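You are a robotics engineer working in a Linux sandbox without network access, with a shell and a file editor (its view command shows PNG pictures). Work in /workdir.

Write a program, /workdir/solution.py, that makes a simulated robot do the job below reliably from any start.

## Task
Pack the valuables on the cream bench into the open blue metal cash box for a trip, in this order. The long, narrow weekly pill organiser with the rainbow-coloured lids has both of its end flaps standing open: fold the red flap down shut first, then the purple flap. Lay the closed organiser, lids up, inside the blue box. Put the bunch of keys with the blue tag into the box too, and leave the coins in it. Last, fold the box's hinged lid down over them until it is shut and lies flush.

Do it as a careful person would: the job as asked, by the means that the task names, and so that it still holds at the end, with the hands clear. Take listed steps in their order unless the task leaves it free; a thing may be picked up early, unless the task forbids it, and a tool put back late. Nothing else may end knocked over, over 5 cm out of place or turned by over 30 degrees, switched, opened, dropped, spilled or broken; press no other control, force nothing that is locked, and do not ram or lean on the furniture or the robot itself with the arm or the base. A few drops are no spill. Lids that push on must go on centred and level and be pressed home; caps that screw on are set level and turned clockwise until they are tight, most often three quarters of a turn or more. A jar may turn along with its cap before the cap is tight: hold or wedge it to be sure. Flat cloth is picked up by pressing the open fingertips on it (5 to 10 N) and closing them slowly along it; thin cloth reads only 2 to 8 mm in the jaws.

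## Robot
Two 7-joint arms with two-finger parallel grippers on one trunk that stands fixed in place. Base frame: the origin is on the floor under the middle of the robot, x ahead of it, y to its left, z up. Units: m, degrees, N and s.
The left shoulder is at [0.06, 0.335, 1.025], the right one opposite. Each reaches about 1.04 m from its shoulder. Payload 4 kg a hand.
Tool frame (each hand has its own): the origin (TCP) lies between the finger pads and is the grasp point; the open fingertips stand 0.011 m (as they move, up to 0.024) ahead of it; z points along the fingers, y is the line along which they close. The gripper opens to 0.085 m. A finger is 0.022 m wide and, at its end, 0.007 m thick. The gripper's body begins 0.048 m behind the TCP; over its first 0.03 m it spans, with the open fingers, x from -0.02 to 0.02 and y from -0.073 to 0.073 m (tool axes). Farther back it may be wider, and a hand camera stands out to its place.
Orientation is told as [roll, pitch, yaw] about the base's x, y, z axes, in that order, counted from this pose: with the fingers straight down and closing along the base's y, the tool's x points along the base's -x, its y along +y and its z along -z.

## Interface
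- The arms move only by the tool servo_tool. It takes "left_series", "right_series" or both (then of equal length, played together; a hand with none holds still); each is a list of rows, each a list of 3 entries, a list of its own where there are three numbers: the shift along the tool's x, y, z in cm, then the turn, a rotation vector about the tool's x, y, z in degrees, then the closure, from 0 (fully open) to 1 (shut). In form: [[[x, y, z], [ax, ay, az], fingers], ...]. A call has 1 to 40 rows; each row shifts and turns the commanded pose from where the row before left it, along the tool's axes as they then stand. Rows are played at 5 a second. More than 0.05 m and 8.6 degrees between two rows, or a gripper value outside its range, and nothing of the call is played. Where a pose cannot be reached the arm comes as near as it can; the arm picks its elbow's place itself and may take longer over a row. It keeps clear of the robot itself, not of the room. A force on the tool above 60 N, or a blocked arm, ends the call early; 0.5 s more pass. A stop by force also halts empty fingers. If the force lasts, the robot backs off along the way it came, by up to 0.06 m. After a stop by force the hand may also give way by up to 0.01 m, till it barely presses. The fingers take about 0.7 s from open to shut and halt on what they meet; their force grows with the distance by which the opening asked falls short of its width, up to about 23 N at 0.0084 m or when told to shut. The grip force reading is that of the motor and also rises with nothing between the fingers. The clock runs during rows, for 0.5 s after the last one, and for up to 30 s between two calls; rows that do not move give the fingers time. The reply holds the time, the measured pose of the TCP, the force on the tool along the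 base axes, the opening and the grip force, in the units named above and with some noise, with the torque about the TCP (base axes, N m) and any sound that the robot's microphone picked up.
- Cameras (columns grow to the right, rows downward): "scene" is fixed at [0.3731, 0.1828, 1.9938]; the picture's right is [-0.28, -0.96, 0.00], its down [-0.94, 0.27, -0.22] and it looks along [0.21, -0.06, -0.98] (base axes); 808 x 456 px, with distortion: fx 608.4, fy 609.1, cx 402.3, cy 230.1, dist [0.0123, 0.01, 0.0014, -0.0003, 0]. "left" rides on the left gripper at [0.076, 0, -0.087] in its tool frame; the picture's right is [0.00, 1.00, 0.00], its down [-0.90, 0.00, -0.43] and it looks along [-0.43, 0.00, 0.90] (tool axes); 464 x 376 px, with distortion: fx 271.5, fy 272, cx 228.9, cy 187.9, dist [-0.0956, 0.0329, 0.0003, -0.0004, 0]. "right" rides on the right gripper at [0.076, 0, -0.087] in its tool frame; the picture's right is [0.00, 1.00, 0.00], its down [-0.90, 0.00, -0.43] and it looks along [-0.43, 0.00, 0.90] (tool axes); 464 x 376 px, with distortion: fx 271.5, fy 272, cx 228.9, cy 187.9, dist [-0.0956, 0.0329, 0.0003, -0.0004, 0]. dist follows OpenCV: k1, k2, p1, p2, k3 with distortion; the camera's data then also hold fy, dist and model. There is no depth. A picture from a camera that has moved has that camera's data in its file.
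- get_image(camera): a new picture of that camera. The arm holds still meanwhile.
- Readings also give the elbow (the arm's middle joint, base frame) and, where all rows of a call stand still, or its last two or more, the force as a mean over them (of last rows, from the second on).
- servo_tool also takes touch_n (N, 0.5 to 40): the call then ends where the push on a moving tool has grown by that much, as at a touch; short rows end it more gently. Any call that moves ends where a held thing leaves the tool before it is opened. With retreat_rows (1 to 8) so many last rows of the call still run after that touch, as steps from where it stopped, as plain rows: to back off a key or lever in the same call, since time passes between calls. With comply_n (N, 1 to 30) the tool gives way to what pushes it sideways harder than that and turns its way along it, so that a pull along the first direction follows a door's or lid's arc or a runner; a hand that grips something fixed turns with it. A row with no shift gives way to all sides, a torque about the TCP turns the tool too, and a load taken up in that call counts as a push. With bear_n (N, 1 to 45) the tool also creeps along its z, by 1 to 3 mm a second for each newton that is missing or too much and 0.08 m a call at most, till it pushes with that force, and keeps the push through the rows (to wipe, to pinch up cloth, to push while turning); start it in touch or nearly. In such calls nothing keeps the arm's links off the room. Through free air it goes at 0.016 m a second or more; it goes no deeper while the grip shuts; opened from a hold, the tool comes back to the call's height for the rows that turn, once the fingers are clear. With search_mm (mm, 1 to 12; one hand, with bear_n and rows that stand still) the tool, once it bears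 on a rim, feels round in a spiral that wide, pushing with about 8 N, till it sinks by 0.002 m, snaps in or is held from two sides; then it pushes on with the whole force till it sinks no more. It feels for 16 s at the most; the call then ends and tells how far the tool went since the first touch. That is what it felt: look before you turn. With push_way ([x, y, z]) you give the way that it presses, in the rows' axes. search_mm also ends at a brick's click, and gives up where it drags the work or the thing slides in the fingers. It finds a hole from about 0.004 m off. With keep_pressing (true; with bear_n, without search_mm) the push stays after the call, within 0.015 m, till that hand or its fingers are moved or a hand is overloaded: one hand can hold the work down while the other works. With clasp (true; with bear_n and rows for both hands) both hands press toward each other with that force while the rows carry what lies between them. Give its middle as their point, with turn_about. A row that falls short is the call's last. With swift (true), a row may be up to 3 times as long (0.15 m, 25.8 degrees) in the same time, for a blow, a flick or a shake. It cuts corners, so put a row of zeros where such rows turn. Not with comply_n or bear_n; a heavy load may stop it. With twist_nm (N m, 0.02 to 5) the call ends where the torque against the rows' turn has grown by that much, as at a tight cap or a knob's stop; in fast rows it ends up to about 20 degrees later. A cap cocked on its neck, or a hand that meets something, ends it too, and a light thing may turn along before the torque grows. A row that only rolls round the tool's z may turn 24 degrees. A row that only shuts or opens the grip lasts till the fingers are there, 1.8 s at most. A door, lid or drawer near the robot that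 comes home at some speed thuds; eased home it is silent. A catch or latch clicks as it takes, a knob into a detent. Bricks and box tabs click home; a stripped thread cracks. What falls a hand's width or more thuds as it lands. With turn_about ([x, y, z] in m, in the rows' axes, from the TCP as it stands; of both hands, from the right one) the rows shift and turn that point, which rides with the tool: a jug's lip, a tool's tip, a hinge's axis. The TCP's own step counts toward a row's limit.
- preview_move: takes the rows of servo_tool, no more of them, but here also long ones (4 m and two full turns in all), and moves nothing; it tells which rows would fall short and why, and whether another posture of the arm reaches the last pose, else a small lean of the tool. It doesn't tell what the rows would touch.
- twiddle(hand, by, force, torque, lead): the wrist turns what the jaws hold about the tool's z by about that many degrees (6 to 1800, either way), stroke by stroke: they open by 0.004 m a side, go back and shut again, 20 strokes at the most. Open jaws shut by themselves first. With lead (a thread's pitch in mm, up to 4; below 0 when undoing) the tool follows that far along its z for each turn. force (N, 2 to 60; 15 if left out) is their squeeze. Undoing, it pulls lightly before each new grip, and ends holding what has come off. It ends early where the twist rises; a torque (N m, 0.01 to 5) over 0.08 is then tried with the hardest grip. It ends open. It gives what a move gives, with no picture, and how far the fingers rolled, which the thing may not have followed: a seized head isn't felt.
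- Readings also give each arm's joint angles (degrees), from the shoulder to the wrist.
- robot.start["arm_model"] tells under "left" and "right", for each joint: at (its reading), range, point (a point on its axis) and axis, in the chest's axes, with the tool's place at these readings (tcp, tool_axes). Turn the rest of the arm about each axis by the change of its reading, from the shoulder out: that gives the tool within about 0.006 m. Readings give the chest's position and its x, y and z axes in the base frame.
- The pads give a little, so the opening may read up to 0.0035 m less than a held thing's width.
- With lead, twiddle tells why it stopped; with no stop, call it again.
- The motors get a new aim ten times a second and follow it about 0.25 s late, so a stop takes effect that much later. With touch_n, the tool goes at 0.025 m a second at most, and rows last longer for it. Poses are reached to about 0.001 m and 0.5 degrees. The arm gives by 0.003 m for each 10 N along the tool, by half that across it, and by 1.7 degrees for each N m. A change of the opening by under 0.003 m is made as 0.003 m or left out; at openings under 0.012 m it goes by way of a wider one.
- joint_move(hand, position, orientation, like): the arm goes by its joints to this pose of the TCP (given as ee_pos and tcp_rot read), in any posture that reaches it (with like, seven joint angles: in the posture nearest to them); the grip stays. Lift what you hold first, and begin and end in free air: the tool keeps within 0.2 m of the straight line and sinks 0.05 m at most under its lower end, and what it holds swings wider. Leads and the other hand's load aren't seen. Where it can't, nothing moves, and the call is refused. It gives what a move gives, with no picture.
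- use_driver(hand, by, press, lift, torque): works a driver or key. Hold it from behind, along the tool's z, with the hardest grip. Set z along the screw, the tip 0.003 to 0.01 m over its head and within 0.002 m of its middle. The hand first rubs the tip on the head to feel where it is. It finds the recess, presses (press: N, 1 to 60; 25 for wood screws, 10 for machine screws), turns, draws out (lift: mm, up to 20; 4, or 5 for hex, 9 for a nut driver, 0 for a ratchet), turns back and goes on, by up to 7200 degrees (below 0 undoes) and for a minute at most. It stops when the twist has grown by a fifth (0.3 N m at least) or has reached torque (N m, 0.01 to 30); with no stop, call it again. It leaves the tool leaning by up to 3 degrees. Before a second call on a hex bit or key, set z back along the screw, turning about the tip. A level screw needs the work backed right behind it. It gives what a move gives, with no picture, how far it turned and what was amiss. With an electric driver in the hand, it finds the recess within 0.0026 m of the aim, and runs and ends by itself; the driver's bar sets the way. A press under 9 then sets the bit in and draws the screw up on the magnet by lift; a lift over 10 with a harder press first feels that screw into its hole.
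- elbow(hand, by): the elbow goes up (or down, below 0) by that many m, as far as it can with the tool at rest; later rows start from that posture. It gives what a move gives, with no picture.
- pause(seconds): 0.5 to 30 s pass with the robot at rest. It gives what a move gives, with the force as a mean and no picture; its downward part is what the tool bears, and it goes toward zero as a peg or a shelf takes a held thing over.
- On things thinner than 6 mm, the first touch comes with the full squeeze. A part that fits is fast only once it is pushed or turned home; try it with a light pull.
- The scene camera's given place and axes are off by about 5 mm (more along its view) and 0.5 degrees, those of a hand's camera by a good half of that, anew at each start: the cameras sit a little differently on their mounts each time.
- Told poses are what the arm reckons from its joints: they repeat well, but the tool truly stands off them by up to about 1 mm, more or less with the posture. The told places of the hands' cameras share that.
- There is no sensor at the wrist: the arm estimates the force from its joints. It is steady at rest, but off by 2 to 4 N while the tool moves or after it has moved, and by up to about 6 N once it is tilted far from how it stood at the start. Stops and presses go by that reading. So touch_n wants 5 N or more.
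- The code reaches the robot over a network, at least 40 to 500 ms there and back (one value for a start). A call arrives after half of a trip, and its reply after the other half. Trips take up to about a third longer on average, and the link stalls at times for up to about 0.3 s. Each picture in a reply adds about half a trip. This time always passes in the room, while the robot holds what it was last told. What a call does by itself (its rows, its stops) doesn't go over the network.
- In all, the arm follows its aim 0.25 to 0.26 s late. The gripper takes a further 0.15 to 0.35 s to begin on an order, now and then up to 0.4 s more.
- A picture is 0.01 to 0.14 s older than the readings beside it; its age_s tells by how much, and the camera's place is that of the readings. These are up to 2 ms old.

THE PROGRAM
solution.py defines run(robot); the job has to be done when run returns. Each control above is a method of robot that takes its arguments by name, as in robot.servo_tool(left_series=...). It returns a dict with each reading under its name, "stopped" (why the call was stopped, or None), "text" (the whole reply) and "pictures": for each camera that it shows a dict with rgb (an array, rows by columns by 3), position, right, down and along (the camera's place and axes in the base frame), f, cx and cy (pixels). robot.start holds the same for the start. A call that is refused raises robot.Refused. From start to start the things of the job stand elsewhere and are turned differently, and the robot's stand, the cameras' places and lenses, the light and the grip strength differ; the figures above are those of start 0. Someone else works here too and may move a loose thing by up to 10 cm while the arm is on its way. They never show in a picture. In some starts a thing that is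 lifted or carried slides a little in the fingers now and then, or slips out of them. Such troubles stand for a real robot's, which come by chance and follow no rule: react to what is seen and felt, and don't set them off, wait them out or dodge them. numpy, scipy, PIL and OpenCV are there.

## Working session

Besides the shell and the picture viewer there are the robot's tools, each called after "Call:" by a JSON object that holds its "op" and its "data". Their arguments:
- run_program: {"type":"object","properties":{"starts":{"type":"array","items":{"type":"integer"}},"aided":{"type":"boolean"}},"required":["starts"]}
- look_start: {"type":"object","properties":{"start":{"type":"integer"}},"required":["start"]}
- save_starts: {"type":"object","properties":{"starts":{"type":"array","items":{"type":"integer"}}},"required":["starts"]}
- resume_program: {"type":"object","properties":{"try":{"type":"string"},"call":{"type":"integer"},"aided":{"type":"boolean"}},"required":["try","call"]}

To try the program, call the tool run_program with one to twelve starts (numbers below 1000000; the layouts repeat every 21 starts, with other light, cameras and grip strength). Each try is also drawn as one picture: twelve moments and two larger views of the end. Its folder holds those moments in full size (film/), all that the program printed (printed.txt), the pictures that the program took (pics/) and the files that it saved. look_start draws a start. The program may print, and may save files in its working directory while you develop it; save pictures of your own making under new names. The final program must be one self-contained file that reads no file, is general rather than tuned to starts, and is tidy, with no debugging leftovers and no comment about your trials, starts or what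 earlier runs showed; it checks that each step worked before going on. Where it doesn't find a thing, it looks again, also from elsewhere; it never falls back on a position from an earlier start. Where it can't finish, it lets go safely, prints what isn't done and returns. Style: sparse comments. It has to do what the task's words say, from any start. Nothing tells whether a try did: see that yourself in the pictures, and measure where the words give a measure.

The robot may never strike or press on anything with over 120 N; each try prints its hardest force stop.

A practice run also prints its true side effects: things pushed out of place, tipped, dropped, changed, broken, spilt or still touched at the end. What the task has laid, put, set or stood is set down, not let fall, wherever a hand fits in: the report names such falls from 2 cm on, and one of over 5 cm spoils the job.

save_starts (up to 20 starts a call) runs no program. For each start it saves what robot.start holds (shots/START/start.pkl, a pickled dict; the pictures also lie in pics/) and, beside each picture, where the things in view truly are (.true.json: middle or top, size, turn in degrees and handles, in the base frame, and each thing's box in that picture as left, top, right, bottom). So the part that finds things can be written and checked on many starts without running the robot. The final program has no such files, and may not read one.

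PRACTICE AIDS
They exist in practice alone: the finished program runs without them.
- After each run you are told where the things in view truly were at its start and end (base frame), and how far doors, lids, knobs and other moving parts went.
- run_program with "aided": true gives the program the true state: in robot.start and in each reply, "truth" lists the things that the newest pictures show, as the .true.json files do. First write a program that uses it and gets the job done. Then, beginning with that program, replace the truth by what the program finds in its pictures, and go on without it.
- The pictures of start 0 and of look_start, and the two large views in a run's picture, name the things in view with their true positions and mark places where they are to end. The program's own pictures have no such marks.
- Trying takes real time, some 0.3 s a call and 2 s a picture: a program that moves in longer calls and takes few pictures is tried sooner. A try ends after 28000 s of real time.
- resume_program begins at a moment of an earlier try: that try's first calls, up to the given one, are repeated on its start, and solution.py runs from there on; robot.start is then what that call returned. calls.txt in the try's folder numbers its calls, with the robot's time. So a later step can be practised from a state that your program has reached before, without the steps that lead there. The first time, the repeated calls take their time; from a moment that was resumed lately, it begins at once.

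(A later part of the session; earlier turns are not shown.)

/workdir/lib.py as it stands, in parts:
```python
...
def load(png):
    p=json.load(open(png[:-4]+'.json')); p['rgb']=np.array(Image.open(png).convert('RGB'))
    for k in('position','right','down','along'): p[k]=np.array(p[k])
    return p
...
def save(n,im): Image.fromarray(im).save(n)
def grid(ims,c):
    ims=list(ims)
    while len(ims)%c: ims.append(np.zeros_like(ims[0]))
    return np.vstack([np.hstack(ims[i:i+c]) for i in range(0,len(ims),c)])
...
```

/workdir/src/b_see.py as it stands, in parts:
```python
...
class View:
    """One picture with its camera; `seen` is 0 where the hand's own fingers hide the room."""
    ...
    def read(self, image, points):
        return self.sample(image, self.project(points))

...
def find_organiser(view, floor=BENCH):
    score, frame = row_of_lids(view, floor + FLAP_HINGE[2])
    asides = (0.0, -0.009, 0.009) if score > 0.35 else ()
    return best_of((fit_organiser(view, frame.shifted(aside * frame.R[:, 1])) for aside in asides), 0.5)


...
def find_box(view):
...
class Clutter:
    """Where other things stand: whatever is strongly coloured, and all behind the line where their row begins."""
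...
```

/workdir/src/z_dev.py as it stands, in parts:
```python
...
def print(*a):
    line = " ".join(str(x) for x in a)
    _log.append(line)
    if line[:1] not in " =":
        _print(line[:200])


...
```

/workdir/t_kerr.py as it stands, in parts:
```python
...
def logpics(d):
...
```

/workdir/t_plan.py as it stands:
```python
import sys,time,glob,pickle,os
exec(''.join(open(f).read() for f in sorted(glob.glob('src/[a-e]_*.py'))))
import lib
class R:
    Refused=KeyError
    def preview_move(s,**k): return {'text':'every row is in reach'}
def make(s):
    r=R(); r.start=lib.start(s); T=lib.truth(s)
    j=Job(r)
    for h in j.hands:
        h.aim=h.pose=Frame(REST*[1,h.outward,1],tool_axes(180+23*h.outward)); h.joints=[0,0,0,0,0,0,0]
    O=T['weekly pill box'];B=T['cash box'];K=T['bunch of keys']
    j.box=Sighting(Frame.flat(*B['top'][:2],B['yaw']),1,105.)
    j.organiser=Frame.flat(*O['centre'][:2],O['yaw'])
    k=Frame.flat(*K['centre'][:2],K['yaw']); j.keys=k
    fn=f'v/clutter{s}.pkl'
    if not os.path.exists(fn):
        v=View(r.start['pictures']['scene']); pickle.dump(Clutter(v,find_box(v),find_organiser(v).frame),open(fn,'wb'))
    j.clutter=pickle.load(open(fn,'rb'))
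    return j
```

```bash
cd /workdir && python - <<'EOF'
import lib,json,glob,numpy as np
seen={}
for f in glob.glob('shots/1/pics/*.true.json')+glob.glob('shots/19/pics/*.true.json')+glob.glob('shots/40/pics/*.true.json'):
    for t in json.load(open(f))['things']:
        if 'lid' in t['name'] or t['name'] in('coin',): continue
        seen.setdefault((f.split('/')[1],t['name']),t)
for (s,n),t in sorted(seen.items()):
    if s=='19': print(s,n,t.get('centre',t.get('top')),t.get('size'))
EOF
cat t_mock.py; cat t_mc.py
```

```text
19 bunch of keys [0.727, -0.519, 0.813] [0.07, 0.064, 0.007]
19 cash box [0.618, -0.116, 0.814] [0.229, 0.147]
19 weekly pill box [0.605, 0.304, 0.821] [0.21, 0.04, 0.022]
import os; os.environ['OMP_NUM_THREADS']='1'; os.environ['OPENBLAS_NUM_THREADS']='1'
exec(open('t_plan.py').read())
cv2.setNumThreads(1)
W={}
def _follow(self,frames,step=0.04,degrees=8.4,**o):
    self.aim=self.pose=frames[-1]; self.joints=[0]*6+[self.outward*(180-self.posture(self.aim.p[None],self.aim.R[None])[2][0])]
    self.width=self.opening or (W['job'].hold.width if W['job'].hold and W['job'].hold.hand is self else 0.0)
    if o.get('touch_n')==5: self.aim=self.pose=frames[-1].shifted(0.015*UP); return 'as much as was asked'
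    if o.get('touch_n')==25: self.clicked=True
Hand.follow=_follow; Hand.swing=lambda s,g:_follow(s,[g]); Hand.look=lambda s:None; Hand.calibrate=lambda s,p:None
def _press(s,n): s.clicked=True; return BENCH+0.082
Hand.press=_press
_route=Hand.route
def route(s,room,goal,balls,laden):
    c,fr=_route(s,room,goal,balls,laden); s.last=(c,fr,room,balls); return c,fr
Hand.route=route
_travel=Hand.travel
def travel(s,room,goal,load=None,opening=None):
    _travel(s,room,goal,load,opening); c,fr,room,balls=s.last
    g=min((block_gaps(room.blocks,x(balls[:,:3]))-balls[:,3]).min() for x in fr)
    W['log'].append('%s%s%.0f'%('T' if load is None else 'C',s.side[0],g*1000))
Hand.travel=travel
_choose=Job.choose
def choose(s,options,stages,hands=None,load=None):
    h,f=_choose(s,options,stages,hands,load)
    g=min((block_gaps(r.blocks,x(b[:,:3]))-b[:,3]).min() for x,(r,b,_) in zip(f,stages) if _>0)
    c=max(h.cost(r,[x],b,be)[0] for x,(r,b,be) in zip(f,stages))
    W['log'].append('[%.1f g%.0f L%.0f]'%(c,g*1000,np.linalg.norm(yaw_and_lean(f[-1].R)[1]))); W['worst']=max(W['worst'],c); W['f']=f; return h,f
Job.choose=choose
Job.confirm_organiser=lambda s,h:Frame(np.zeros(3),np.eye(3)); Job.confirm_box=lambda s:None; Job.scene=lambda s:None
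def note_organiser(s,v,f): W['log'].append('AT(%.2f %.2f %.0f)'%(*f.p[:2],f.yaw)); s.organiser=f; s.organiser_packed=s.in_box(f.p)
Job.note_organiser=note_organiser
fit_organiser=lambda v,f,*a,**k:Sighting(f,1.0)
search_keys=lambda *a:[W['job'].keys]; find_keys=lambda *a:Sighting(W['job'].keys,1.0); find_keys_in_box=lambda *a:True
find_box=lambda v:W['job'].box
_slide=Job.slide_clear
def slide(s,room,outline,spot):
    W['log'].append('SLIDE'); _slide(s,room,outline,spot); d=(W['f'][2].p-W['f'][1].p)
    if s.organiser_packed: s.keys=s.keys.shifted(d)
    else: s.organiser=s.organiser.shifted(d)
Job.slide_clear=slide
def play(j):
    W.update(job=j,log=[],worst=0); j.clutter.front=j.clutter.line-FREE_STRIP
    for h in j.hands: _follow(h,[h.aim])
    try:
        name='survey'; j.close_view(j.box.frame(BOX_TOPS),0.38); j.close_view(j.organiser(ORGANISER_TOPS),0.28)
        for _ in range(8):
            if not j.steps_left(): break
            name,step=j.steps_left()[0]; W['log'].append('|'); step()
        for h in j.hands: j.park(h)
        return 'ok' if not j.steps_left() else 'loop'
    except Trouble as t: return name+': '+str(t)
def layout(seed):
    rng=np.random.default_rng(seed); j=make(5); far=rng.random()<0.15; line=0.85 if far else 0.79; edge=line-0.28
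    c=j.clutter; c.line=line; c.front=line-FREE_STRIP; c.field=line-c.grid.x
    while True:
        b=Frame.flat(rng.uniform(edge+0.1,edge+0.16),rng.uniform(-0.26 if far else -0.15,0.04),rng.uniform(-180,180))
        P=b(BASE_SHAPE); L=b(box_parts(105)[1][1])
        if P[:,0].min()>edge-0.01 and P[:,0].max()<line and L[:,0].max()<line+0.06: break
    j.box=Sighting(b,1,105.); room=Room(wall_blocks(j.box)+[lid_block(b,105)],None)
    while True:
        o=Frame.flat(rng.uniform(edge+0.05,edge+0.22),b.p[1]+rng.uniform(0.25,0.55 if not far else 0.7),rng.uniform(-180,180)); P=o(corners(np.linspace(-0.105,0.105,7),(-0.028,0.036),(0.0,)))
        if P[:,0].min()>edge-0.01 and P[:,0].max()<line and block_gaps(room.blocks,P).min()>0.03 and o.p[1]<0.54: break
    while True:
        k=Frame.flat(rng.uniform(edge+0.05,edge+0.24),b.p[1]-rng.uniform(0.18,0.52),rng.uniform(-180,180))
        if block_gaps(room.blocks,k.p[None]).min()>0.08 and k.p[1]>-0.6: break
    j.organiser,j.keys=o,k
    return j
def describe(j):
    b,o,k=j.box.frame,j.organiser,j.keys
    return 'B %.2f %.2f %4.0f O %.2f %.2f %4.0f K %.2f %.2f %4.0f'%(*b.p[:2],b.yaw,*o.p[:2],o.yaw,*k.p[:2],k.yaw)
def one(s):
    j=make(s) if s<41 else layout(s); d=describe(j); t0=time.time(); r=play(j)
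    return s,r,W['worst'],d,' '.join(W['log']),time.time()-t0
if __name__=='__main__':
    from multiprocessing import Pool
    seeds=eval(sys.argv[1]); limit=float(sys.argv[2]); n=0
    with Pool(2) as p:
        for s,r,w,d,l,t in p.imap(one,seeds):
            n+=r=='ok'
            if r!='ok' or w>limit: print(s,r,'%.1f'%w,d,'%.0fs'%t,'\n     ',l[90:400] if len(sys.argv)>3 else '',flush=True)
    print('ok',n,'of',len(seeds))
exec(open('t_p1.py').read().split('for s in range')[0])
from multiprocessing import Pool
def one(a):
    s,seed=a; rng=np.random.default_rng(seed); j=make(s); j.standing=set(); j.organiser=organiser_beds(j.box.frame)[0]; room=j.room()
    for _ in range(100):
        k=j.keys.shifted(spin(rng.uniform(0,360))[:,0]*rng.uniform(0.05,0.10))
        P=k(KEY_BALLS[:,:3])
        if block_gaps(wall_blocks(j.box),P).min()>0.015 and j.clutter.distance(P).min()>0.0 and P[:,0].min()>j.clutter.line-0.275 and not j.in_box(k.p): break
    c,t,f=best(j,with_view(key_grips(k), room, k(KEY_TOPS), 1.0),[(room, hand_balls(.085), 0.012)] * 2)
    return s,c,t,k.p[:2].round(2),round(k.yaw),j.box.frame.local(k.p)[:2].round(2),round(float(j.clutter.distance(k.p)),2)
with Pool(8) as p: R_=p.map(one,[(s,s*100+i) for s in range(21) for i in range(24)])
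C=np.array([r[1] for r in R_]); print(len(C),[(t,(C>t).sum()) for t in (1.5,3,5,50)])
for r in R_:
    if r[1]>3: print(r[0],*r[2:])
```

```bash
cd /workdir && python - <<'EOF'
exec(open('t_kerr.py').read().split("if __name__")[0])
P={l.split(']')[0].strip(' ['):p for p,l,_,_ in logpics('runs/026_start103')}
from PIL import Image
ks=['79','82','161','164']
print([P[k] for k in ks])
lib.save('v/c103.png',cv2.resize(lib.grid([np.array(Image.open(P[k]).convert('RGB')) for k in ks],2),None,fx=1.25,fy=1.25))
v=View(lib.load('runs/026_start103/pics/006_scene.png') if os.path.exists('runs/026_start103/pics/006_scene.png') else lib.load(P[[k for k in P if 'scene' in P[k]][0]]))
b=find_box(v); c=Clutter(v,b,find_organiser(v).frame); print(c.line)
EOF
```

```text
['runs/026_start103/pics/100_right.png', 'runs/026_start103/pics/103_right.png', 'runs/026_start103/pics/191_right.png', 'runs/026_start103/pics/194_right.png']
0.8000000000000003
```

View /workdir/v/c103.png

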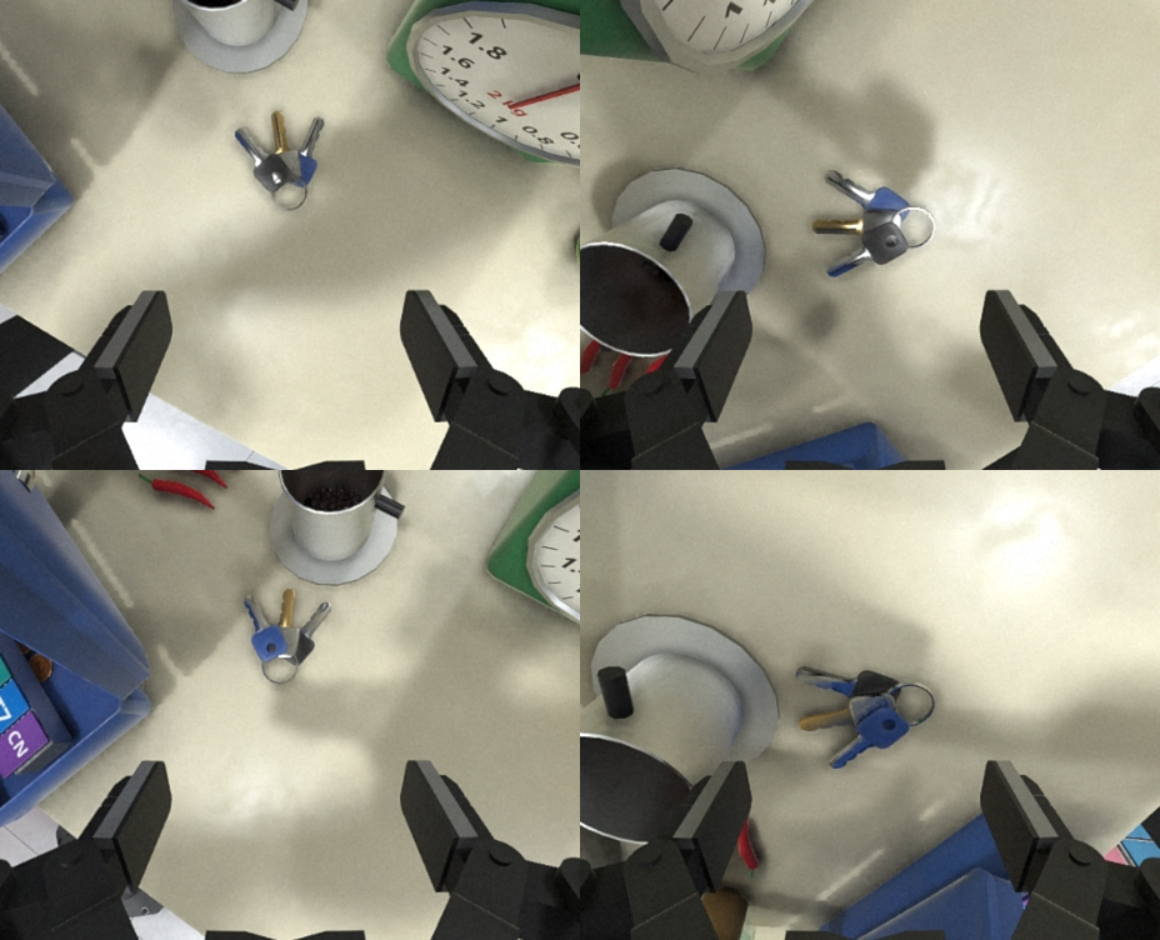

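```bash
cd /workdir && wc -l src/*.py && cat build.sh
```

```text
  175 src/a_shapes.py
  415 src/b_see.py
  316 src/c_move.py
  147 src/d_plan.py
  375 src/e_job.py
  130 src/z_dev.py
 1558 total
#!/bin/sh
cd /workdir
cat src/a_*.py src/b_*.py src/c_*.py src/d_*.py src/e_*.py > solution.py
[ "$1" = dev ] && cat src/z_dev.py >> solution.py
python3 -c "import ast;ast.parse(open('solution.py').read())" && wc -l solution.py
```

```bash
cd /workdir && cat src/a_shapes.py src/b_see.py
```

```text
"""Packs the pill organiser and the keys into the cash box and shuts the box."""
import itertools
from collections import Counter
from dataclasses import dataclass, replace
from functools import partial

import cv2
import numpy as np
from scipy import ndimage
from scipy.optimize import least_squares
from scipy.spatial.transform import Rotation

BENCH = 0.81
FREE_STRIP = 0.26
UP = np.array([0.0, 0.0, 1.0])
FINGERS_DOWN = np.diag([-1.0, 1.0, -1.0])
CAMERA = np.array([0.076, 0.0, -0.087])
OPEN = 0.085

# Organiser frame: origin under its middle, x from the red to the purple end, hinges at +y.
CELL = 0.0297
FLAP_HINGE = np.array([0.0, 0.020, 0.025])
FLAP_OPEN = 110.0
LID_COLOURS = ("red", "orange", "yellow", "green", "teal", "sky", "purple")
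ORGANISER_GRIP = 0.048

# Box frame: origin under its middle, x along its long side, hinge at +y.
BOX_HALF = np.array([0.125, 0.084])
BOX_RIM = 0.053
BOX_FLOOR = 0.004
COIN_TOP = 0.006
BOX_HINGE = np.array([0.0, 0.086, 0.054])
LID_DEPTH = 0.028
LID_OPEN = 105.0

# Keys frame: origin under their middle, x from the ring to the blades.
KEY_HEADS = [(-0.020, 0.011), (-0.007, 0.0215), (-0.001, 0.019), (0.006, 0.007),
             (0.006, -0.007), (0.0, -0.018), (-0.005, -0.0215), (-0.020, -0.012)]
KEY_PIVOT = np.array([-0.021, 0.0])
KEY_FAN = (-31.0, 0.0, 31.0)
KEYS_LENGTH = 0.070

# Hue, its spread and the least saturation.
COLOURS = {"red": (0, 14, 0.3), "orange": (27, 12, 0.35), "yellow": (50, 12, 0.33),
           "green": (122, 30, 0.2), "teal": (175, 20, 0.2), "sky": (209, 14, 0.3),
           "purple": (275, 28, 0.17), "blue": (222, 22, 0.2)}


def turn(axis, degrees):
    axis = np.asarray(axis, float)
    return Rotation.from_rotvec(axis / np.linalg.norm(axis) * np.radians(degrees)).as_matrix()


def spin(degrees):
    c, s = np.cos(np.radians(degrees)), np.sin(np.radians(degrees))
    return np.array([[c, -s, 0.0], [s, c, 0.0], [0.0, 0.0, 1.0]])


def heading(vector):
    return float(np.degrees(np.arctan2(vector[1], vector[0])))


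def wrap(degrees):
    return (degrees + 180.0) % 360.0 - 180.0


def angle_between(a, b):
    return float(np.degrees(np.arccos(np.clip((np.trace(a.T @ b) - 1) / 2, -1, 1))))


@dataclass(frozen=True)
class Frame:
    p: np.ndarray
    R: np.ndarray

    @staticmethod
    def flat(x, y, yaw, z=BENCH):
        return Frame(np.array([x, y, z], float), spin(yaw))

    def __call__(self, points):
        return np.asarray(points, float) @ self.R.T + self.p

    def __matmul__(self, other):
        return Frame(self(other.p), self.R @ other.R)

    def local(self, points):
        return (np.asarray(points, float) - self.p) @ self.R

    def inverse(self):
        return Frame(-self.p @ self.R, self.R.T)

    def shifted(self, by):
        return Frame(self.p + by, self.R)

    def near(self, other, metres, degrees):
        return np.linalg.norm(self.p - other.p) < metres and angle_between(self.R, other.R) < degrees

    @property
    def yaw(self):
        return heading(self.R[:, 0])

    @property
    def tilt(self):
        return float(np.degrees(np.arccos(np.clip(self.R[2, 2], -1, 1))))


def hinged(pivot, degrees):
    """Frame of a lid that is opened about a hinge along x; the lid extends along its -y."""
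    c, s = np.cos(np.radians(degrees)), np.sin(np.radians(degrees))
    return Frame(pivot, np.array([[1.0, 0.0, 0.0], [0.0, c, s], [0.0, -s, c]]))


def corners(xs, ys, zs):
    return np.array(list(itertools.product(xs, ys, zs)), float)


def rounded(levels, radius=0.008):
    """Vertices of the box's rounded outline at each (height, inset)."""
    points = []
    for (z, inset), a in itertools.product(levels, np.radians([0, 45, 90])):
        corner = BOX_HALF - radius + (radius - inset) * np.array([np.cos(a), np.sin(a)])
        points += [(sx * corner[0], sy * corner[1], z) for sx in (-1, 1) for sy in (-1, 1)]
    return np.array(points)


BASE_SHAPE = rounded([(0.0, 0.005), (0.006, 0.0), (BOX_RIM, 0.0)])
LID_SHAPE = rounded([(0.0, 0.0), (LID_DEPTH - 0.010, 0.0), (LID_DEPTH - 0.002, 0.007)]) - [0, BOX_HINGE[1], 0]
FLAP_SHAPE = corners((-0.014, 0.014), (-0.048, 0.0), (-0.002, 0.0005))


def box_parts(lid_angle):
    return [("blue", BASE_SHAPE), ("blue", hinged(BOX_HINGE, lid_angle)(LID_SHAPE))]


def flap_frame(cell, degrees):
    return hinged(FLAP_HINGE + [(cell - 3) * CELL, 0, 0], degrees)


def organiser_parts(cells):
    return [(LID_COLOURS[i], flap_frame(i, 0.0)(FLAP_SHAPE)) for i in cells]


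def tip_ahead(width):
    """How far the fingertips stand ahead of the TCP at this opening."""
    return np.sqrt(0.05715 ** 2 - (width / 2 - 0.0055) ** 2) - 0.0326


def fingertips(width):
    return corners((-0.011, 0.011), (-width / 2 - 0.007, width / 2 + 0.007), (tip_ahead(width),))


def finger_balls(width):
    tip, half = tip_ahead(width), width / 2
    balls = []
    for side in (-1, 1):
        for x in (-0.005, 0.005):
            balls.append((x, side * (half + 0.004), tip - 0.005, 0.0055))
            balls += [(x, side * (half + 0.007), tip - back, 0.007) for back in (0.013, 0.023, 0.033)]
        knuckle = np.array([side * (half + 0.018), tip - 0.054])
        root = np.array([side * (0.050 + 0.06 * width), -0.072 - 0.15 * width])
        balls += [(0.0, *(knuckle + t * (root - knuckle)), 0.016) for t in (0.0, 0.33, 0.67, 1.0)]
        balls.append((0.0, side * (half + 0.006), tip - 0.047, 0.012))
    return np.array(balls + [(0.0, y, -0.07, 0.022) for y in (-0.02, 0.0, 0.02)])


WRIST_BALLS = np.array(
    [(0.0, 0.0, -back, 0.041) for back in (0.11, 0.14, 0.17, 0.20, 0.235, 0.27)]
    + [(0.0, 0.0, -0.31, 0.055), (0.083, 0.0, -0.098, 0.024), (0.055, 0.0, -0.112, 0.014)]
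    + [(-0.04, 0.0, -back, 0.02) for back in (0.09, 0.113)]
    + [(0.06, y, -0.147, 0.025) for y in (-0.028, 0.0, 0.028)])


def hand_balls(width):
    """Balls (x, y, z, radius) in the tool frame that cover the hand, its camera and the wrist."""
    return np.vstack([finger_balls(width), WRIST_BALLS])


class Grid:
    """Square cells on the bench's plane; rows run along x, columns along y."""

    def __init__(self, low, high, cell):
        self.low, self.cell = np.array(low, float), cell
        self.x, self.y = np.meshgrid(*(np.arange(a, b, cell) for a, b in zip(low, high)), indexing="ij")

    @staticmethod
    def around(point, reach, cell):
        return Grid(point[:2] - reach, point[:2] + reach, cell)

    def points(self, z):
        return np.stack([self.x, self.y, np.full_like(self.x, z)], -1)

    def place(self, index):
        return self.low + self.cell * np.asarray(index, float)


def work_area(cell):
    return Grid((0.42, -0.8), (1.0, 0.8), cell)


class View:
    """One picture with its camera; `seen` is 0 where the hand's own fingers hide the room."""

    def __init__(self, picture, tool=None, width=None):
        self.camera = picture
        self.rgb = np.asarray(picture["rgb"], np.float32) / 255
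        self.eye = np.asarray(picture["position"], float)
        self.axes = np.array([picture[k] for k in ("right", "down", "along")], float)
        self.hsv = cv2.cvtColor(cv2.GaussianBlur(self.rgb, (0, 0), 0.6), cv2.COLOR_RGB2HSV)
        self.seen = np.ones(self.rgb.shape[:2], np.float32)
        self.tints = {}
        if tool is not None:
            balls = finger_balls(width)
            centres = tool(balls[:, :3])
            sizes = picture["f"] * (balls[:, 3] + 0.002) / ((centres - self.eye) @ self.axes[2])
            for (u, v), size in zip(self.project(centres), sizes):
                cv2.circle(self.seen, (int(u), int(v)), int(size), 0.0, -1)

    def project(self, points):
        local = (np.asarray(points, float) - self.eye) @ self.axes.T
        depth = np.maximum(local[..., 2], 1e-3)
        x, y = np.clip(local[..., 0] / depth, -2, 2), np.clip(local[..., 1] / depth, -2, 2)
        k1, k2, p1, p2, k3 = self.camera.get("dist", np.zeros(5))
        r = x * x + y * y
        gain = np.maximum(1 + r * (k1 + r * (k2 + r * k3)), 0.6)
        u = x * gain + 2 * p1 * x * y + p2 * (r + 2 * x * x)
        v = y * gain + p1 * (r + 2 * y * y) + 2 * p2 * x * y
        c = self.camera
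        return np.stack([c["cx"] + c["f"] * u, c["cy"] + c.get("fy", c["f"]) * v], -1)

    def on_level(self, pixel, z):
        c = self.camera
        ray = np.array([(pixel[0] - c["cx"]) / c["f"], (pixel[1] - c["cy"]) / c["f"], 1.0]) @ self.axes
        return self.eye + ray * (z - self.eye[2]) / ray[2]

    def pixels_per_metre(self, point):
        return self.camera["f"] / np.linalg.norm(point - self.eye)

    def tint(self, colour):
        if colour not in self.tints:
            hue, spread, least = COLOURS[colour]
            h, s, v = cv2.split(self.hsv)
            match = np.clip(1.4 * np.exp(-(wrap(h - hue) / spread) ** 2), 0, 1)
            self.tints[colour] = match * np.clip((s - least) / 0.2, 0, 1) * np.clip((v - 0.05) / 0.05, 0, 1)
        return self.tints[colour]

    @staticmethod
    def sample(image, pixels):
        pixels = np.asarray(pixels, np.float32)
        rows = pixels if pixels.ndim == 3 else pixels[None]
        values = cv2.remap(image, rows[..., 0], rows[..., 1], cv2.INTER_LINEAR)
        return values if pixels.ndim == 3 else values[0]

    def read(self, image, points):
        return self.sample(image, self.project(points))

    def silhouette(self, frame, parts):
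        mask = np.zeros(self.seen.shape, np.uint8)
        for _, shape in parts:
            hull = cv2.convexHull(self.project(frame(shape)).astype(np.float32))
            cv2.fillConvexPoly(mask, np.round(hull).astype(np.int32), 1)
        return mask

    def outline(self, vertices, count):
        """Points on the contour of a convex body as (first vertex, second vertex, share between them)."""
        rays = vertices - self.eye
        ahead = rays.mean(0) / np.linalg.norm(rays.mean(0))
        across = np.cross(self.axes[1], ahead)
        flat = np.stack([rays @ across, rays @ np.cross(ahead, across)], -1)
        flat /= np.maximum(rays @ ahead, 0.01)[:, None]
        first = cv2.convexHull(flat.astype(np.float32), returnPoints=False)[:, 0]
        second = np.roll(first, -1)
        ends = np.concatenate([[0], np.cumsum(np.linalg.norm(flat[second] - flat[first], axis=1))])
        stops = (np.arange(count) + 0.5) / count * ends[-1]
        side = np.searchsorted(ends, stops) - 1
        return first[side], second[side], ((stops - ends[side]) / np.diff(ends)[side])[:, None]


def find_edges(view, frame, parts, reach, count):
    """Seeks the edge of each part's colour across its expected contour, `reach` metres either way."""
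    found, sought = [], 0
    for index, (colour, shape) in enumerate(parts):
        vertices = frame(shape)
        first, second, share = view.outline(vertices, count)
        points = vertices[first] + share * (vertices[second] - vertices[first])
        pixels = view.project(points)
        along = view.project(points + 0.01 * (vertices[second] - vertices[first])) - pixels
        normals = np.stack([along[:, 1], -along[:, 0]], -1) / (np.linalg.norm(along, axis=1)[:, None] + 1e-9)
        span = int(np.clip(reach * view.pixels_per_metre(vertices.mean(0)), 2, 40)) + 2
        steps = np.arange(-span, span + 0.1, 0.5)
        lines = pixels[:, None] + steps[None, :, None] * normals[:, None]
        usable = view.sample(view.seen, lines).min(1) > 0.9
        twins = [part for i, part in enumerate(parts) if i != index and part[0] == colour]
        if twins:
            covered = view.silhouette(frame, twins)
            usable &= view.sample(covered, pixels[:, None] + normals[:, None] * [[0], [2], [5]]).max(1) == 0
        profile = view.sample(view.tint(colour), lines)
        drop = (profile[:, :-8] + profile[:, 1:-7] + profile[:, 2:-6]
                - profile[:, 6:-2] - profile[:, 7:-1] - profile[:, 8:]) / 3
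        steps = steps[4:-4]
        best = np.argmax(drop * (1 - 0.3 * (steps / span) ** 2), 1)
        colours = view.sample(view.rgb, lines)
        change = np.linalg.norm(colours[:, 5:-3] - colours[:, 3:-5], axis=2)
        weight = change ** 2 * (np.abs(steps - steps[best][:, None] - 0.5) <= 2) + 1e-9
        bloom = 0.5 if colour == "blue" else 0.0
        targets = pixels + normals * ((weight @ steps) / weight.sum(1) + bloom)[:, None]
        good = usable & (drop[np.arange(count), best] > 0.3)
        found.append((first[good], second[good], share[good], targets[good], normals[good]))
        sought += usable.sum()
    return found, sought


@dataclass(frozen=True)
class Sighting:
    frame: Frame
    quality: float
    lid: float = 0.0


LYING = (0.05, 0.05, 1e-5, 1e-4, 1e-4, 0.5, 1e-2)
PROPPED = (0.05, 0.05, 0.01, 0.2, 0.2, 0.5, 1e-2)


def fit(view, guess, parts_at, freedom, reaches, count):
    """Fits pose and lid angle to the picture; `freedom` is the spread allowed to each of the seven."""
    def posed(values):
        change = values * freedom
        frame = Frame(guess.frame.p + change[:3], Rotation.from_rotvec(change[3:6]).as_matrix() @ guess.frame.R)
        return frame, guess.lid + change[6]

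    def misses(values):
        frame, lid = posed(values)
        rows = []
        for (_, shape), (first, second, share, targets, normals) in zip(parts_at(lid), edges):
            points = frame(shape[first] + share * (shape[second] - shape[first]))
            rows.append(((view.project(points) - targets) * normals).sum(1))
        return np.concatenate(rows)

    values, scale = np.zeros(7), view.pixels_per_metre(guess.frame.p)
    for reach in reaches:
        frame, lid = posed(values)
        edges, sought = find_edges(view, frame, parts_at(lid), reach, count)
        if sum(len(e[0]) for e in edges) < 15:
            return replace(guess, quality=0.0)
        values = least_squares(lambda v: np.concatenate([misses(v), 0.7 * v]), values, loss="cauchy",
                               f_scale=max(0.7, 0.25 * reach * scale), max_nfev=15).x
    frame, lid = posed(values)
    agreeing = np.sum(np.abs(misses(values)) < max(1.3, 0.0018 * scale))
    return Sighting(frame, float(agreeing / max(sought, 60)), lid)


def fit_organiser(view, frame, cells=range(1, 6), freedom=LYING):
    parts = organiser_parts(cells)
    return fit(view, Sighting(frame, 0.0), lambda _: parts, freedom, (0.012, 0.007, 0.004, 0.003), 28)


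def fit_box(view, guess, lid_freedom=0.01):
    """The height is left a little free to take up the camera's own error, then put back on the bench."""
    slack = 0.008 * np.linalg.norm(guess.frame.p - view.eye)
    freedom = (0.05, 0.05, slack, 1e-4, 1e-4, 0.5, lid_freedom)
    box = fit(view, guess, box_parts, freedom, (0.02, 0.012, 0.006, 0.004), 110)
    return replace(box, frame=Frame.flat(*box.frame.p[:2], box.frame.yaw))


def pad_contrast(view, tool, errors, gap):
    """How well the open pads' outline shows where it would if the camera sat off by each of these errors."""
    edge = np.array([(0.0097, 0.006, 0), (0.0097, 0, 0), (-0.0097, 0, 0), (-0.0097, 0, -0.028)])
    edge += [0, OPEN / 2 - 0.0007, tip_ahead(OPEN) - 0.0018]
    points, normals = [], []
    for side, (a, b) in itertools.product((-1, 1), zip(edge, edge[1:])):
        line = np.linspace(a, b, 14)[1:-1] * [1, side, 1]
        u, v = np.diff(view.project(tool(line[[0, -1]])), axis=0)[0]
        points.append(line)
        normals.append(np.tile(side * np.array([-v, u]) / np.hypot(u, v), (len(line), 1)))
    pixels = view.project(tool(np.vstack(points) - errors[:, None]))
    pad, room = (view.sample(view.rgb, pixels + sign * gap * np.vstack(normals)) for sign in (-1, 1))
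    dark_grey = np.clip(1 - np.ptp(pad, axis=2) / 0.3, 0, 1) * np.clip(1.5 - pad.max(2) / 0.5, 0, 1)
    return (np.sqrt(np.linalg.norm(room - pad, axis=2)) * dark_grey).mean(1)


def mount_error(shots):
    """How far a hand's camera sits off its told place (tool axes), from (view, tool) pairs with open jaws."""
    error = np.zeros(3)
    for reach, gap in ((0.011, 2.5), (0.003, 1.5), (0.0008, 1.0)):
        errors = error + corners(*[np.linspace(-reach, reach, 15)] * 3)
        contrast = np.mean([pad_contrast(view, tool, errors, gap) for view, tool in shots], 0)
        error = errors[np.argmax(contrast - 300 * (errors ** 2).sum(1))]
    return error


def row_of_lids(view, z):
    """The likeliest place on one level for the five middle lids in their order of colours."""
    grid = work_area(0.003)
    pixels = view.project(grid.points(z))
    maps = [cv2.blur(view.sample(view.tint(colour), pixels), (9, 9)) for colour in LID_COLOURS[1:6]]
    maps = [np.sqrt(cv2.GaussianBlur(m, (0, 0), 2).clip(0)) for m in maps]
    best = (0.0, None)
    for yaw in range(0, 360, 5):
        step = spin(yaw)[:2, 0] * CELL / grid.cell
        votes = np.sort([ndimage.shift(m, np.round((2 - i) * step), order=0) for i, m in enumerate(maps)], 0)
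        score = (votes.sum(0) + votes[1] - votes[4]) / 5
        index = np.unravel_index(np.argmax(score), score.shape)
        if score[index] > best[0]:
            centre = grid.place(index) + 0.004 * spin(yaw)[:2, 1]
            best = (float(score[index]), Frame.flat(*centre, yaw, z - FLAP_HINGE[2]))
    return best


def best_of(sightings, least):
    return max((s for s in sightings if s is not None and s.quality > least), key=lambda s: s.quality, default=None)


def find_organiser(view, floor=BENCH):
    score, frame = row_of_lids(view, floor + FLAP_HINGE[2])
    asides = (0.0, -0.009, 0.009) if score > 0.35 else ()
    return best_of((fit_organiser(view, frame.shifted(aside * frame.R[:, 1])) for aside in asides), 0.5)


def find_propped_organiser(view):
    """Finds the organiser where it leans on the box or lies across it."""
    guesses = [row_of_lids(view, BENCH + height + FLAP_HINGE[2])[1] for height in (0.025, 0.05)]
    tilted = [guess @ Frame(np.zeros(3), turn((0, 1, 0), pitch)) for guess in guesses if guess for pitch in (-18, 0, 18)]
    rough = [fit_organiser(view, frame, freedom=PROPPED).frame for frame in tilted]
    return best_of((fit_organiser(view, frame, freedom=PROPPED) for frame in rough), 0.6)


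def flap_stands(view, frame, cell):
    """Whether the patch of an end flap's colour fits it raised far better than shut; None where it is not seen."""
    masks = np.array([view.silhouette(frame @ flap_frame(cell, degrees), [(None, FLAP_SHAPE)]) * view.seen > 0
                      for degrees in (0, 50, 80, FLAP_OPEN)])
    coloured = (view.tint(LID_COLOURS[cell]) > 0.3) & masks.any(0)
    shut, *raised = (masks & coloured).sum((1, 2)) / ((masks | coloured).sum((1, 2)) + 20)
    if max(raised) > max(0.45, 2 * shut):
        return True
    return False if shut > 0.25 else None


def find_box(view):
    blue = ((view.tint("blue") > 0.5) & (view.seen > 0)).astype(np.uint8)
    count, labels, stats, centres = cv2.connectedComponentsWithStats(
        cv2.morphologyEx(blue, cv2.MORPH_CLOSE, np.ones((7, 7), np.uint8)))
    guesses = []
    for label in range(1, count):
        middle = view.on_level(centres[label], BENCH + 0.07)
        area = stats[label, cv2.CC_STAT_AREA] / view.pixels_per_metre(middle) ** 2
        if area < 0.015 or not (0.35 < middle[0] < 1.0 and abs(middle[1]) < 0.8):
            continue
        blob = ndimage.binary_fill_holes(labels == label)
        for lid, yaw in itertools.product((LID_OPEN, 0.0), range(0, 360, 10)):
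            frame, parts = Frame.flat(*middle[:2], yaw), box_parts(lid)
            for _ in range(2):
                m = cv2.moments(view.silhouette(frame, parts), True)
                drawn = np.array([m["m10"], m["m01"]]) / max(m["m00"], 1)
                frame = frame.shifted(middle - view.on_level(drawn, BENCH + 0.07))
            mask = view.silhouette(frame, parts) * view.seen > 0
            guesses.append(Sighting(frame, (mask & blob).sum() / (mask | blob).sum(), lid))
    guesses.sort(key=lambda g: -g.quality)
    return best_of((fit_box(view, guess) for guess in guesses[:5]), 0.5)


def box_mask(view, box):
    if box is None:
        return np.zeros(view.seen.shape, np.float32)
    mask = view.silhouette(box.frame, box_parts(box.lid))
    margin = 2 * int(0.004 * view.pixels_per_metre(box.frame.p)) + 3
    return cv2.dilate(mask, np.ones((margin, margin), np.uint8)).astype(np.float32)


def box_has_moved(view, earlier, box):
    """A small shift shows in the fit, a large one as blue beside the box where an earlier view had none."""
    same = fit_box(view, box)
    was_blue = cv2.dilate((earlier.tint("blue") > 0.3) + box_mask(view, box), np.ones((5, 5), np.uint8))
    around = view.silhouette(box.frame, [(None, corners((-0.24, 0.24), (-0.2, 0.26), (0.0, 0.2)))])
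    fresh = ((view.tint("blue") > 0.6) & (around > was_blue)).sum() / view.pixels_per_metre(box.frame.p) ** 2
    return fresh > 0.003 or (same.quality > 0.4 and not same.frame.near(box.frame, 0.012, 5))


def new_in_box(view, earlier, box):
    """Whether something as large as the keys has come into the box since an earlier view from this camera."""
    change = np.abs(cv2.GaussianBlur(view.rgb - earlier.rgb, (0, 0), 1.0)).max(2)
    inside = view.silhouette(box.frame, [(None, rounded([(BOX_RIM, 0.005)]))]) > 0
    return np.sum(inside & (change > 0.15)) / view.pixels_per_metre(box.frame.p) ** 2 > 0.0006


def keys_pattern(yaw, cell):
    size, fine = 2 * int(0.052 / cell) + 1, 4
    image = np.zeros((size * fine, size * fine), np.float32)

    def spots(points):
        turned = np.asarray(points) @ spin(yaw)[:2, :2].T
        return np.round(turned[:, ::-1] / cell * fine + (size * fine - 1) / 2).astype(np.int32)

    ring = KEY_PIVOT + 0.0125 * np.array([spin(a)[:2, 0] for a in range(0, 360, 20)])
    cv2.polylines(image, [spots(ring)], True, 0.5, max(1, int(0.002 / cell * fine)))
    for angle in KEY_FAN:
        blade = np.array([(0.025, -0.004), (0.054, -0.0035), (0.054, 0.0035), (0.025, 0.004)])
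        cv2.fillPoly(image, [spots(KEY_PIVOT + blade @ spin(angle)[:2, :2].T)], 0.7)
    cv2.fillPoly(image, [spots(KEY_HEADS)], 1.0)
    return cv2.resize(image, (size, size), interpolation=cv2.INTER_AREA)


def match_keys(marks, known, grid, yaws, floor, count):
    """The best places for the keys' pattern in a top view of marks, by weighted correlation."""
    def gather(image, kernel):
        return cv2.filter2D(image, -1, kernel, borderType=cv2.BORDER_CONSTANT)

    blur, scores = 0.0012 / grid.cell, []
    marks = cv2.GaussianBlur(marks, (0, 0), blur)
    for yaw in yaws:
        pattern = cv2.GaussianBlur(keys_pattern(yaw, grid.cell), (0, 0), blur)
        near = (ndimage.distance_transform_edt(pattern < 0.2) * grid.cell < 0.014).astype(np.float32)
        n = gather(known, near) + 1e-3
        m, t = gather(known * marks, near), gather(known, pattern)
        shared = gather(known * marks, pattern) - m * t / n
        spread = ((gather(known * marks ** 2, near) - m * m / n + 0.01 * n)
                  * (gather(known, pattern ** 2) - t * t / n).clip(1e-3))
        scores.append(shared / np.sqrt(spread.clip(1e-6)) * np.clip((t / pattern.sum() - 0.4) / 0.4, 0, 1))
    which, score, found = np.argmax(scores, 0), np.max(scores, 0), []
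    for _ in range(count):
        index = np.unravel_index(np.argmax(score), score.shape)
        x, y = grid.place(index)
        found.append(Sighting(Frame.flat(x, y, yaws[which[index]], floor), float(score[index])))
        score[np.hypot(grid.x - x, grid.y - y) < 0.06] = -1
    return found


def keys_on_bench(view, grid, hidden, yaws, count):
    pixels = view.project(grid.points(BENCH + 0.004))
    top = view.sample(view.rgb, pixels)
    known = (view.sample(view.seen * (1 - hidden), pixels) > 0.9).astype(np.float32)
    small = cv2.resize(top, None, fx=grid.cell / 0.005, fy=grid.cell / 0.005, interpolation=cv2.INTER_AREA)
    ground = cv2.morphologyEx(cv2.medianBlur(small, 3), cv2.MORPH_CLOSE, np.ones((11, 11), np.uint8))
    ratio = top / (cv2.resize(ground, top.shape[1::-1]) + 0.02)
    hue, saturation, _ = cv2.split(cv2.cvtColor(top, cv2.COLOR_RGB2HSV))
    gaudy = np.clip((saturation - 0.45) / 0.15, 0, 1) * (np.abs(wrap(hue - 40)) > 18) * (np.abs(hue - 225) > 30)
    marks = np.clip((1 - ratio.min(2) - 0.1) / 0.45, 0, 1) * (1 - gaudy)
    return match_keys(marks.astype(np.float32), known, grid, yaws, BENCH, count)


def search_keys(view, box, clutter):
    grid = Grid((clutter.front - 0.1, -0.8), (clutter.line + 0.05, 0.8), 0.0025)
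    guesses = keys_on_bench(view, grid, box_mask(view, box), np.arange(0, 360, 15), 6)
    return [g.frame for g in guesses if g.quality > 0.6 and clutter.distance(g.frame.p) > 0.01]


def find_keys(view, box, near):
    hidden = box_mask(view, box)
    rough = keys_on_bench(view, Grid.around(near, 0.17, 0.002), hidden, np.arange(0, 360, 10), 4)
    fine = [keys_on_bench(view, Grid.around(r.frame.p, 0.065, 0.001), hidden, r.frame.yaw + np.arange(-8, 9, 2), 1)[0]
            for r in rough if r.quality > max(0.6, rough[0].quality - 0.1)]
    return best_of(fine, 0.66)


def find_keys_in_box(view, box, organiser):
    """The keys are where the floor lacks its blue; glare pales that blue but does not take it away."""
    grid = Grid.around(box.frame.p, 0.15, 0.002)
    points = grid.points(BENCH + COIN_TOP + 0.003)
    inside = (np.abs(box.frame.local(points)[..., :2]) < BOX_HALF - 0.005).all(-1)
    hidden = view.silhouette(organiser, [(None, corners((-0.108, 0.108), (-0.031, 0.024), (0.0, 0.027)))])
    red, _, blue = np.moveaxis(view.read(view.rgb, points), -1, 0)
    coins = ndimage.binary_dilation(view.read(view.tint("orange"), points) > 0.3, iterations=2)
    known = inside & (view.read(view.seen * (1 - hidden), points) > 0.9) & ~coins & (blue < 0.97)
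    if known.sum() < 500:
        return None
    marks = np.clip(1.4 - 3.5 * (blue - red) / np.median((blue - red)[known]), 0, 1)
    return best_of(match_keys(marks.astype(np.float32), known.astype(np.float32), grid, np.arange(0, 360, 10),
                              BENCH + COIN_TOP, 1), 0.48)


class Clutter:
    """Where other things stand: whatever is strongly coloured, and all behind the line where their row begins."""

    def __init__(self, view, box, organiser):
        self.grid = grid = work_area(0.005)
        hidden = box_mask(view, box)
        if organiser is not None:
            hidden += view.silhouette(organiser, [(None, corners((-0.12, 0.12), (-0.04, 0.055), (0, 0.075)))])
        coloured = (view.hsv[..., 1] > 0.42) & (view.hsv[..., 2] > 0.15) & (hidden == 0)
        things = view.read(coloured.astype(np.float32), grid.points(BENCH + 0.02)) > 0.5
        things = ndimage.binary_opening(things & (grid.x > box.frame.p[0] - 0.03), np.ones((4, 4)))
        columns = things.any(0) & (np.abs(grid.y[0]) < 0.55)
        fronts = grid.x[np.argmax(things, 0), 0][columns]
        self.line = float(np.percentile(fronts, 20)) if columns.sum() > 10 else box.frame.p[0] + 0.15
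        self.front = self.line - FREE_STRIP
        things |= grid.x > self.line
        self.field = grid.cell * (ndimage.distance_transform_edt(~things) - ndimage.distance_transform_edt(things))

    def distance(self, points):
        index = np.round((points[..., :2] - self.grid.low) / self.grid.cell).astype(int)
        index = np.clip(index, 0, np.array(self.field.shape) - 1)
        return self.field[index[..., 0], index[..., 1]]
```

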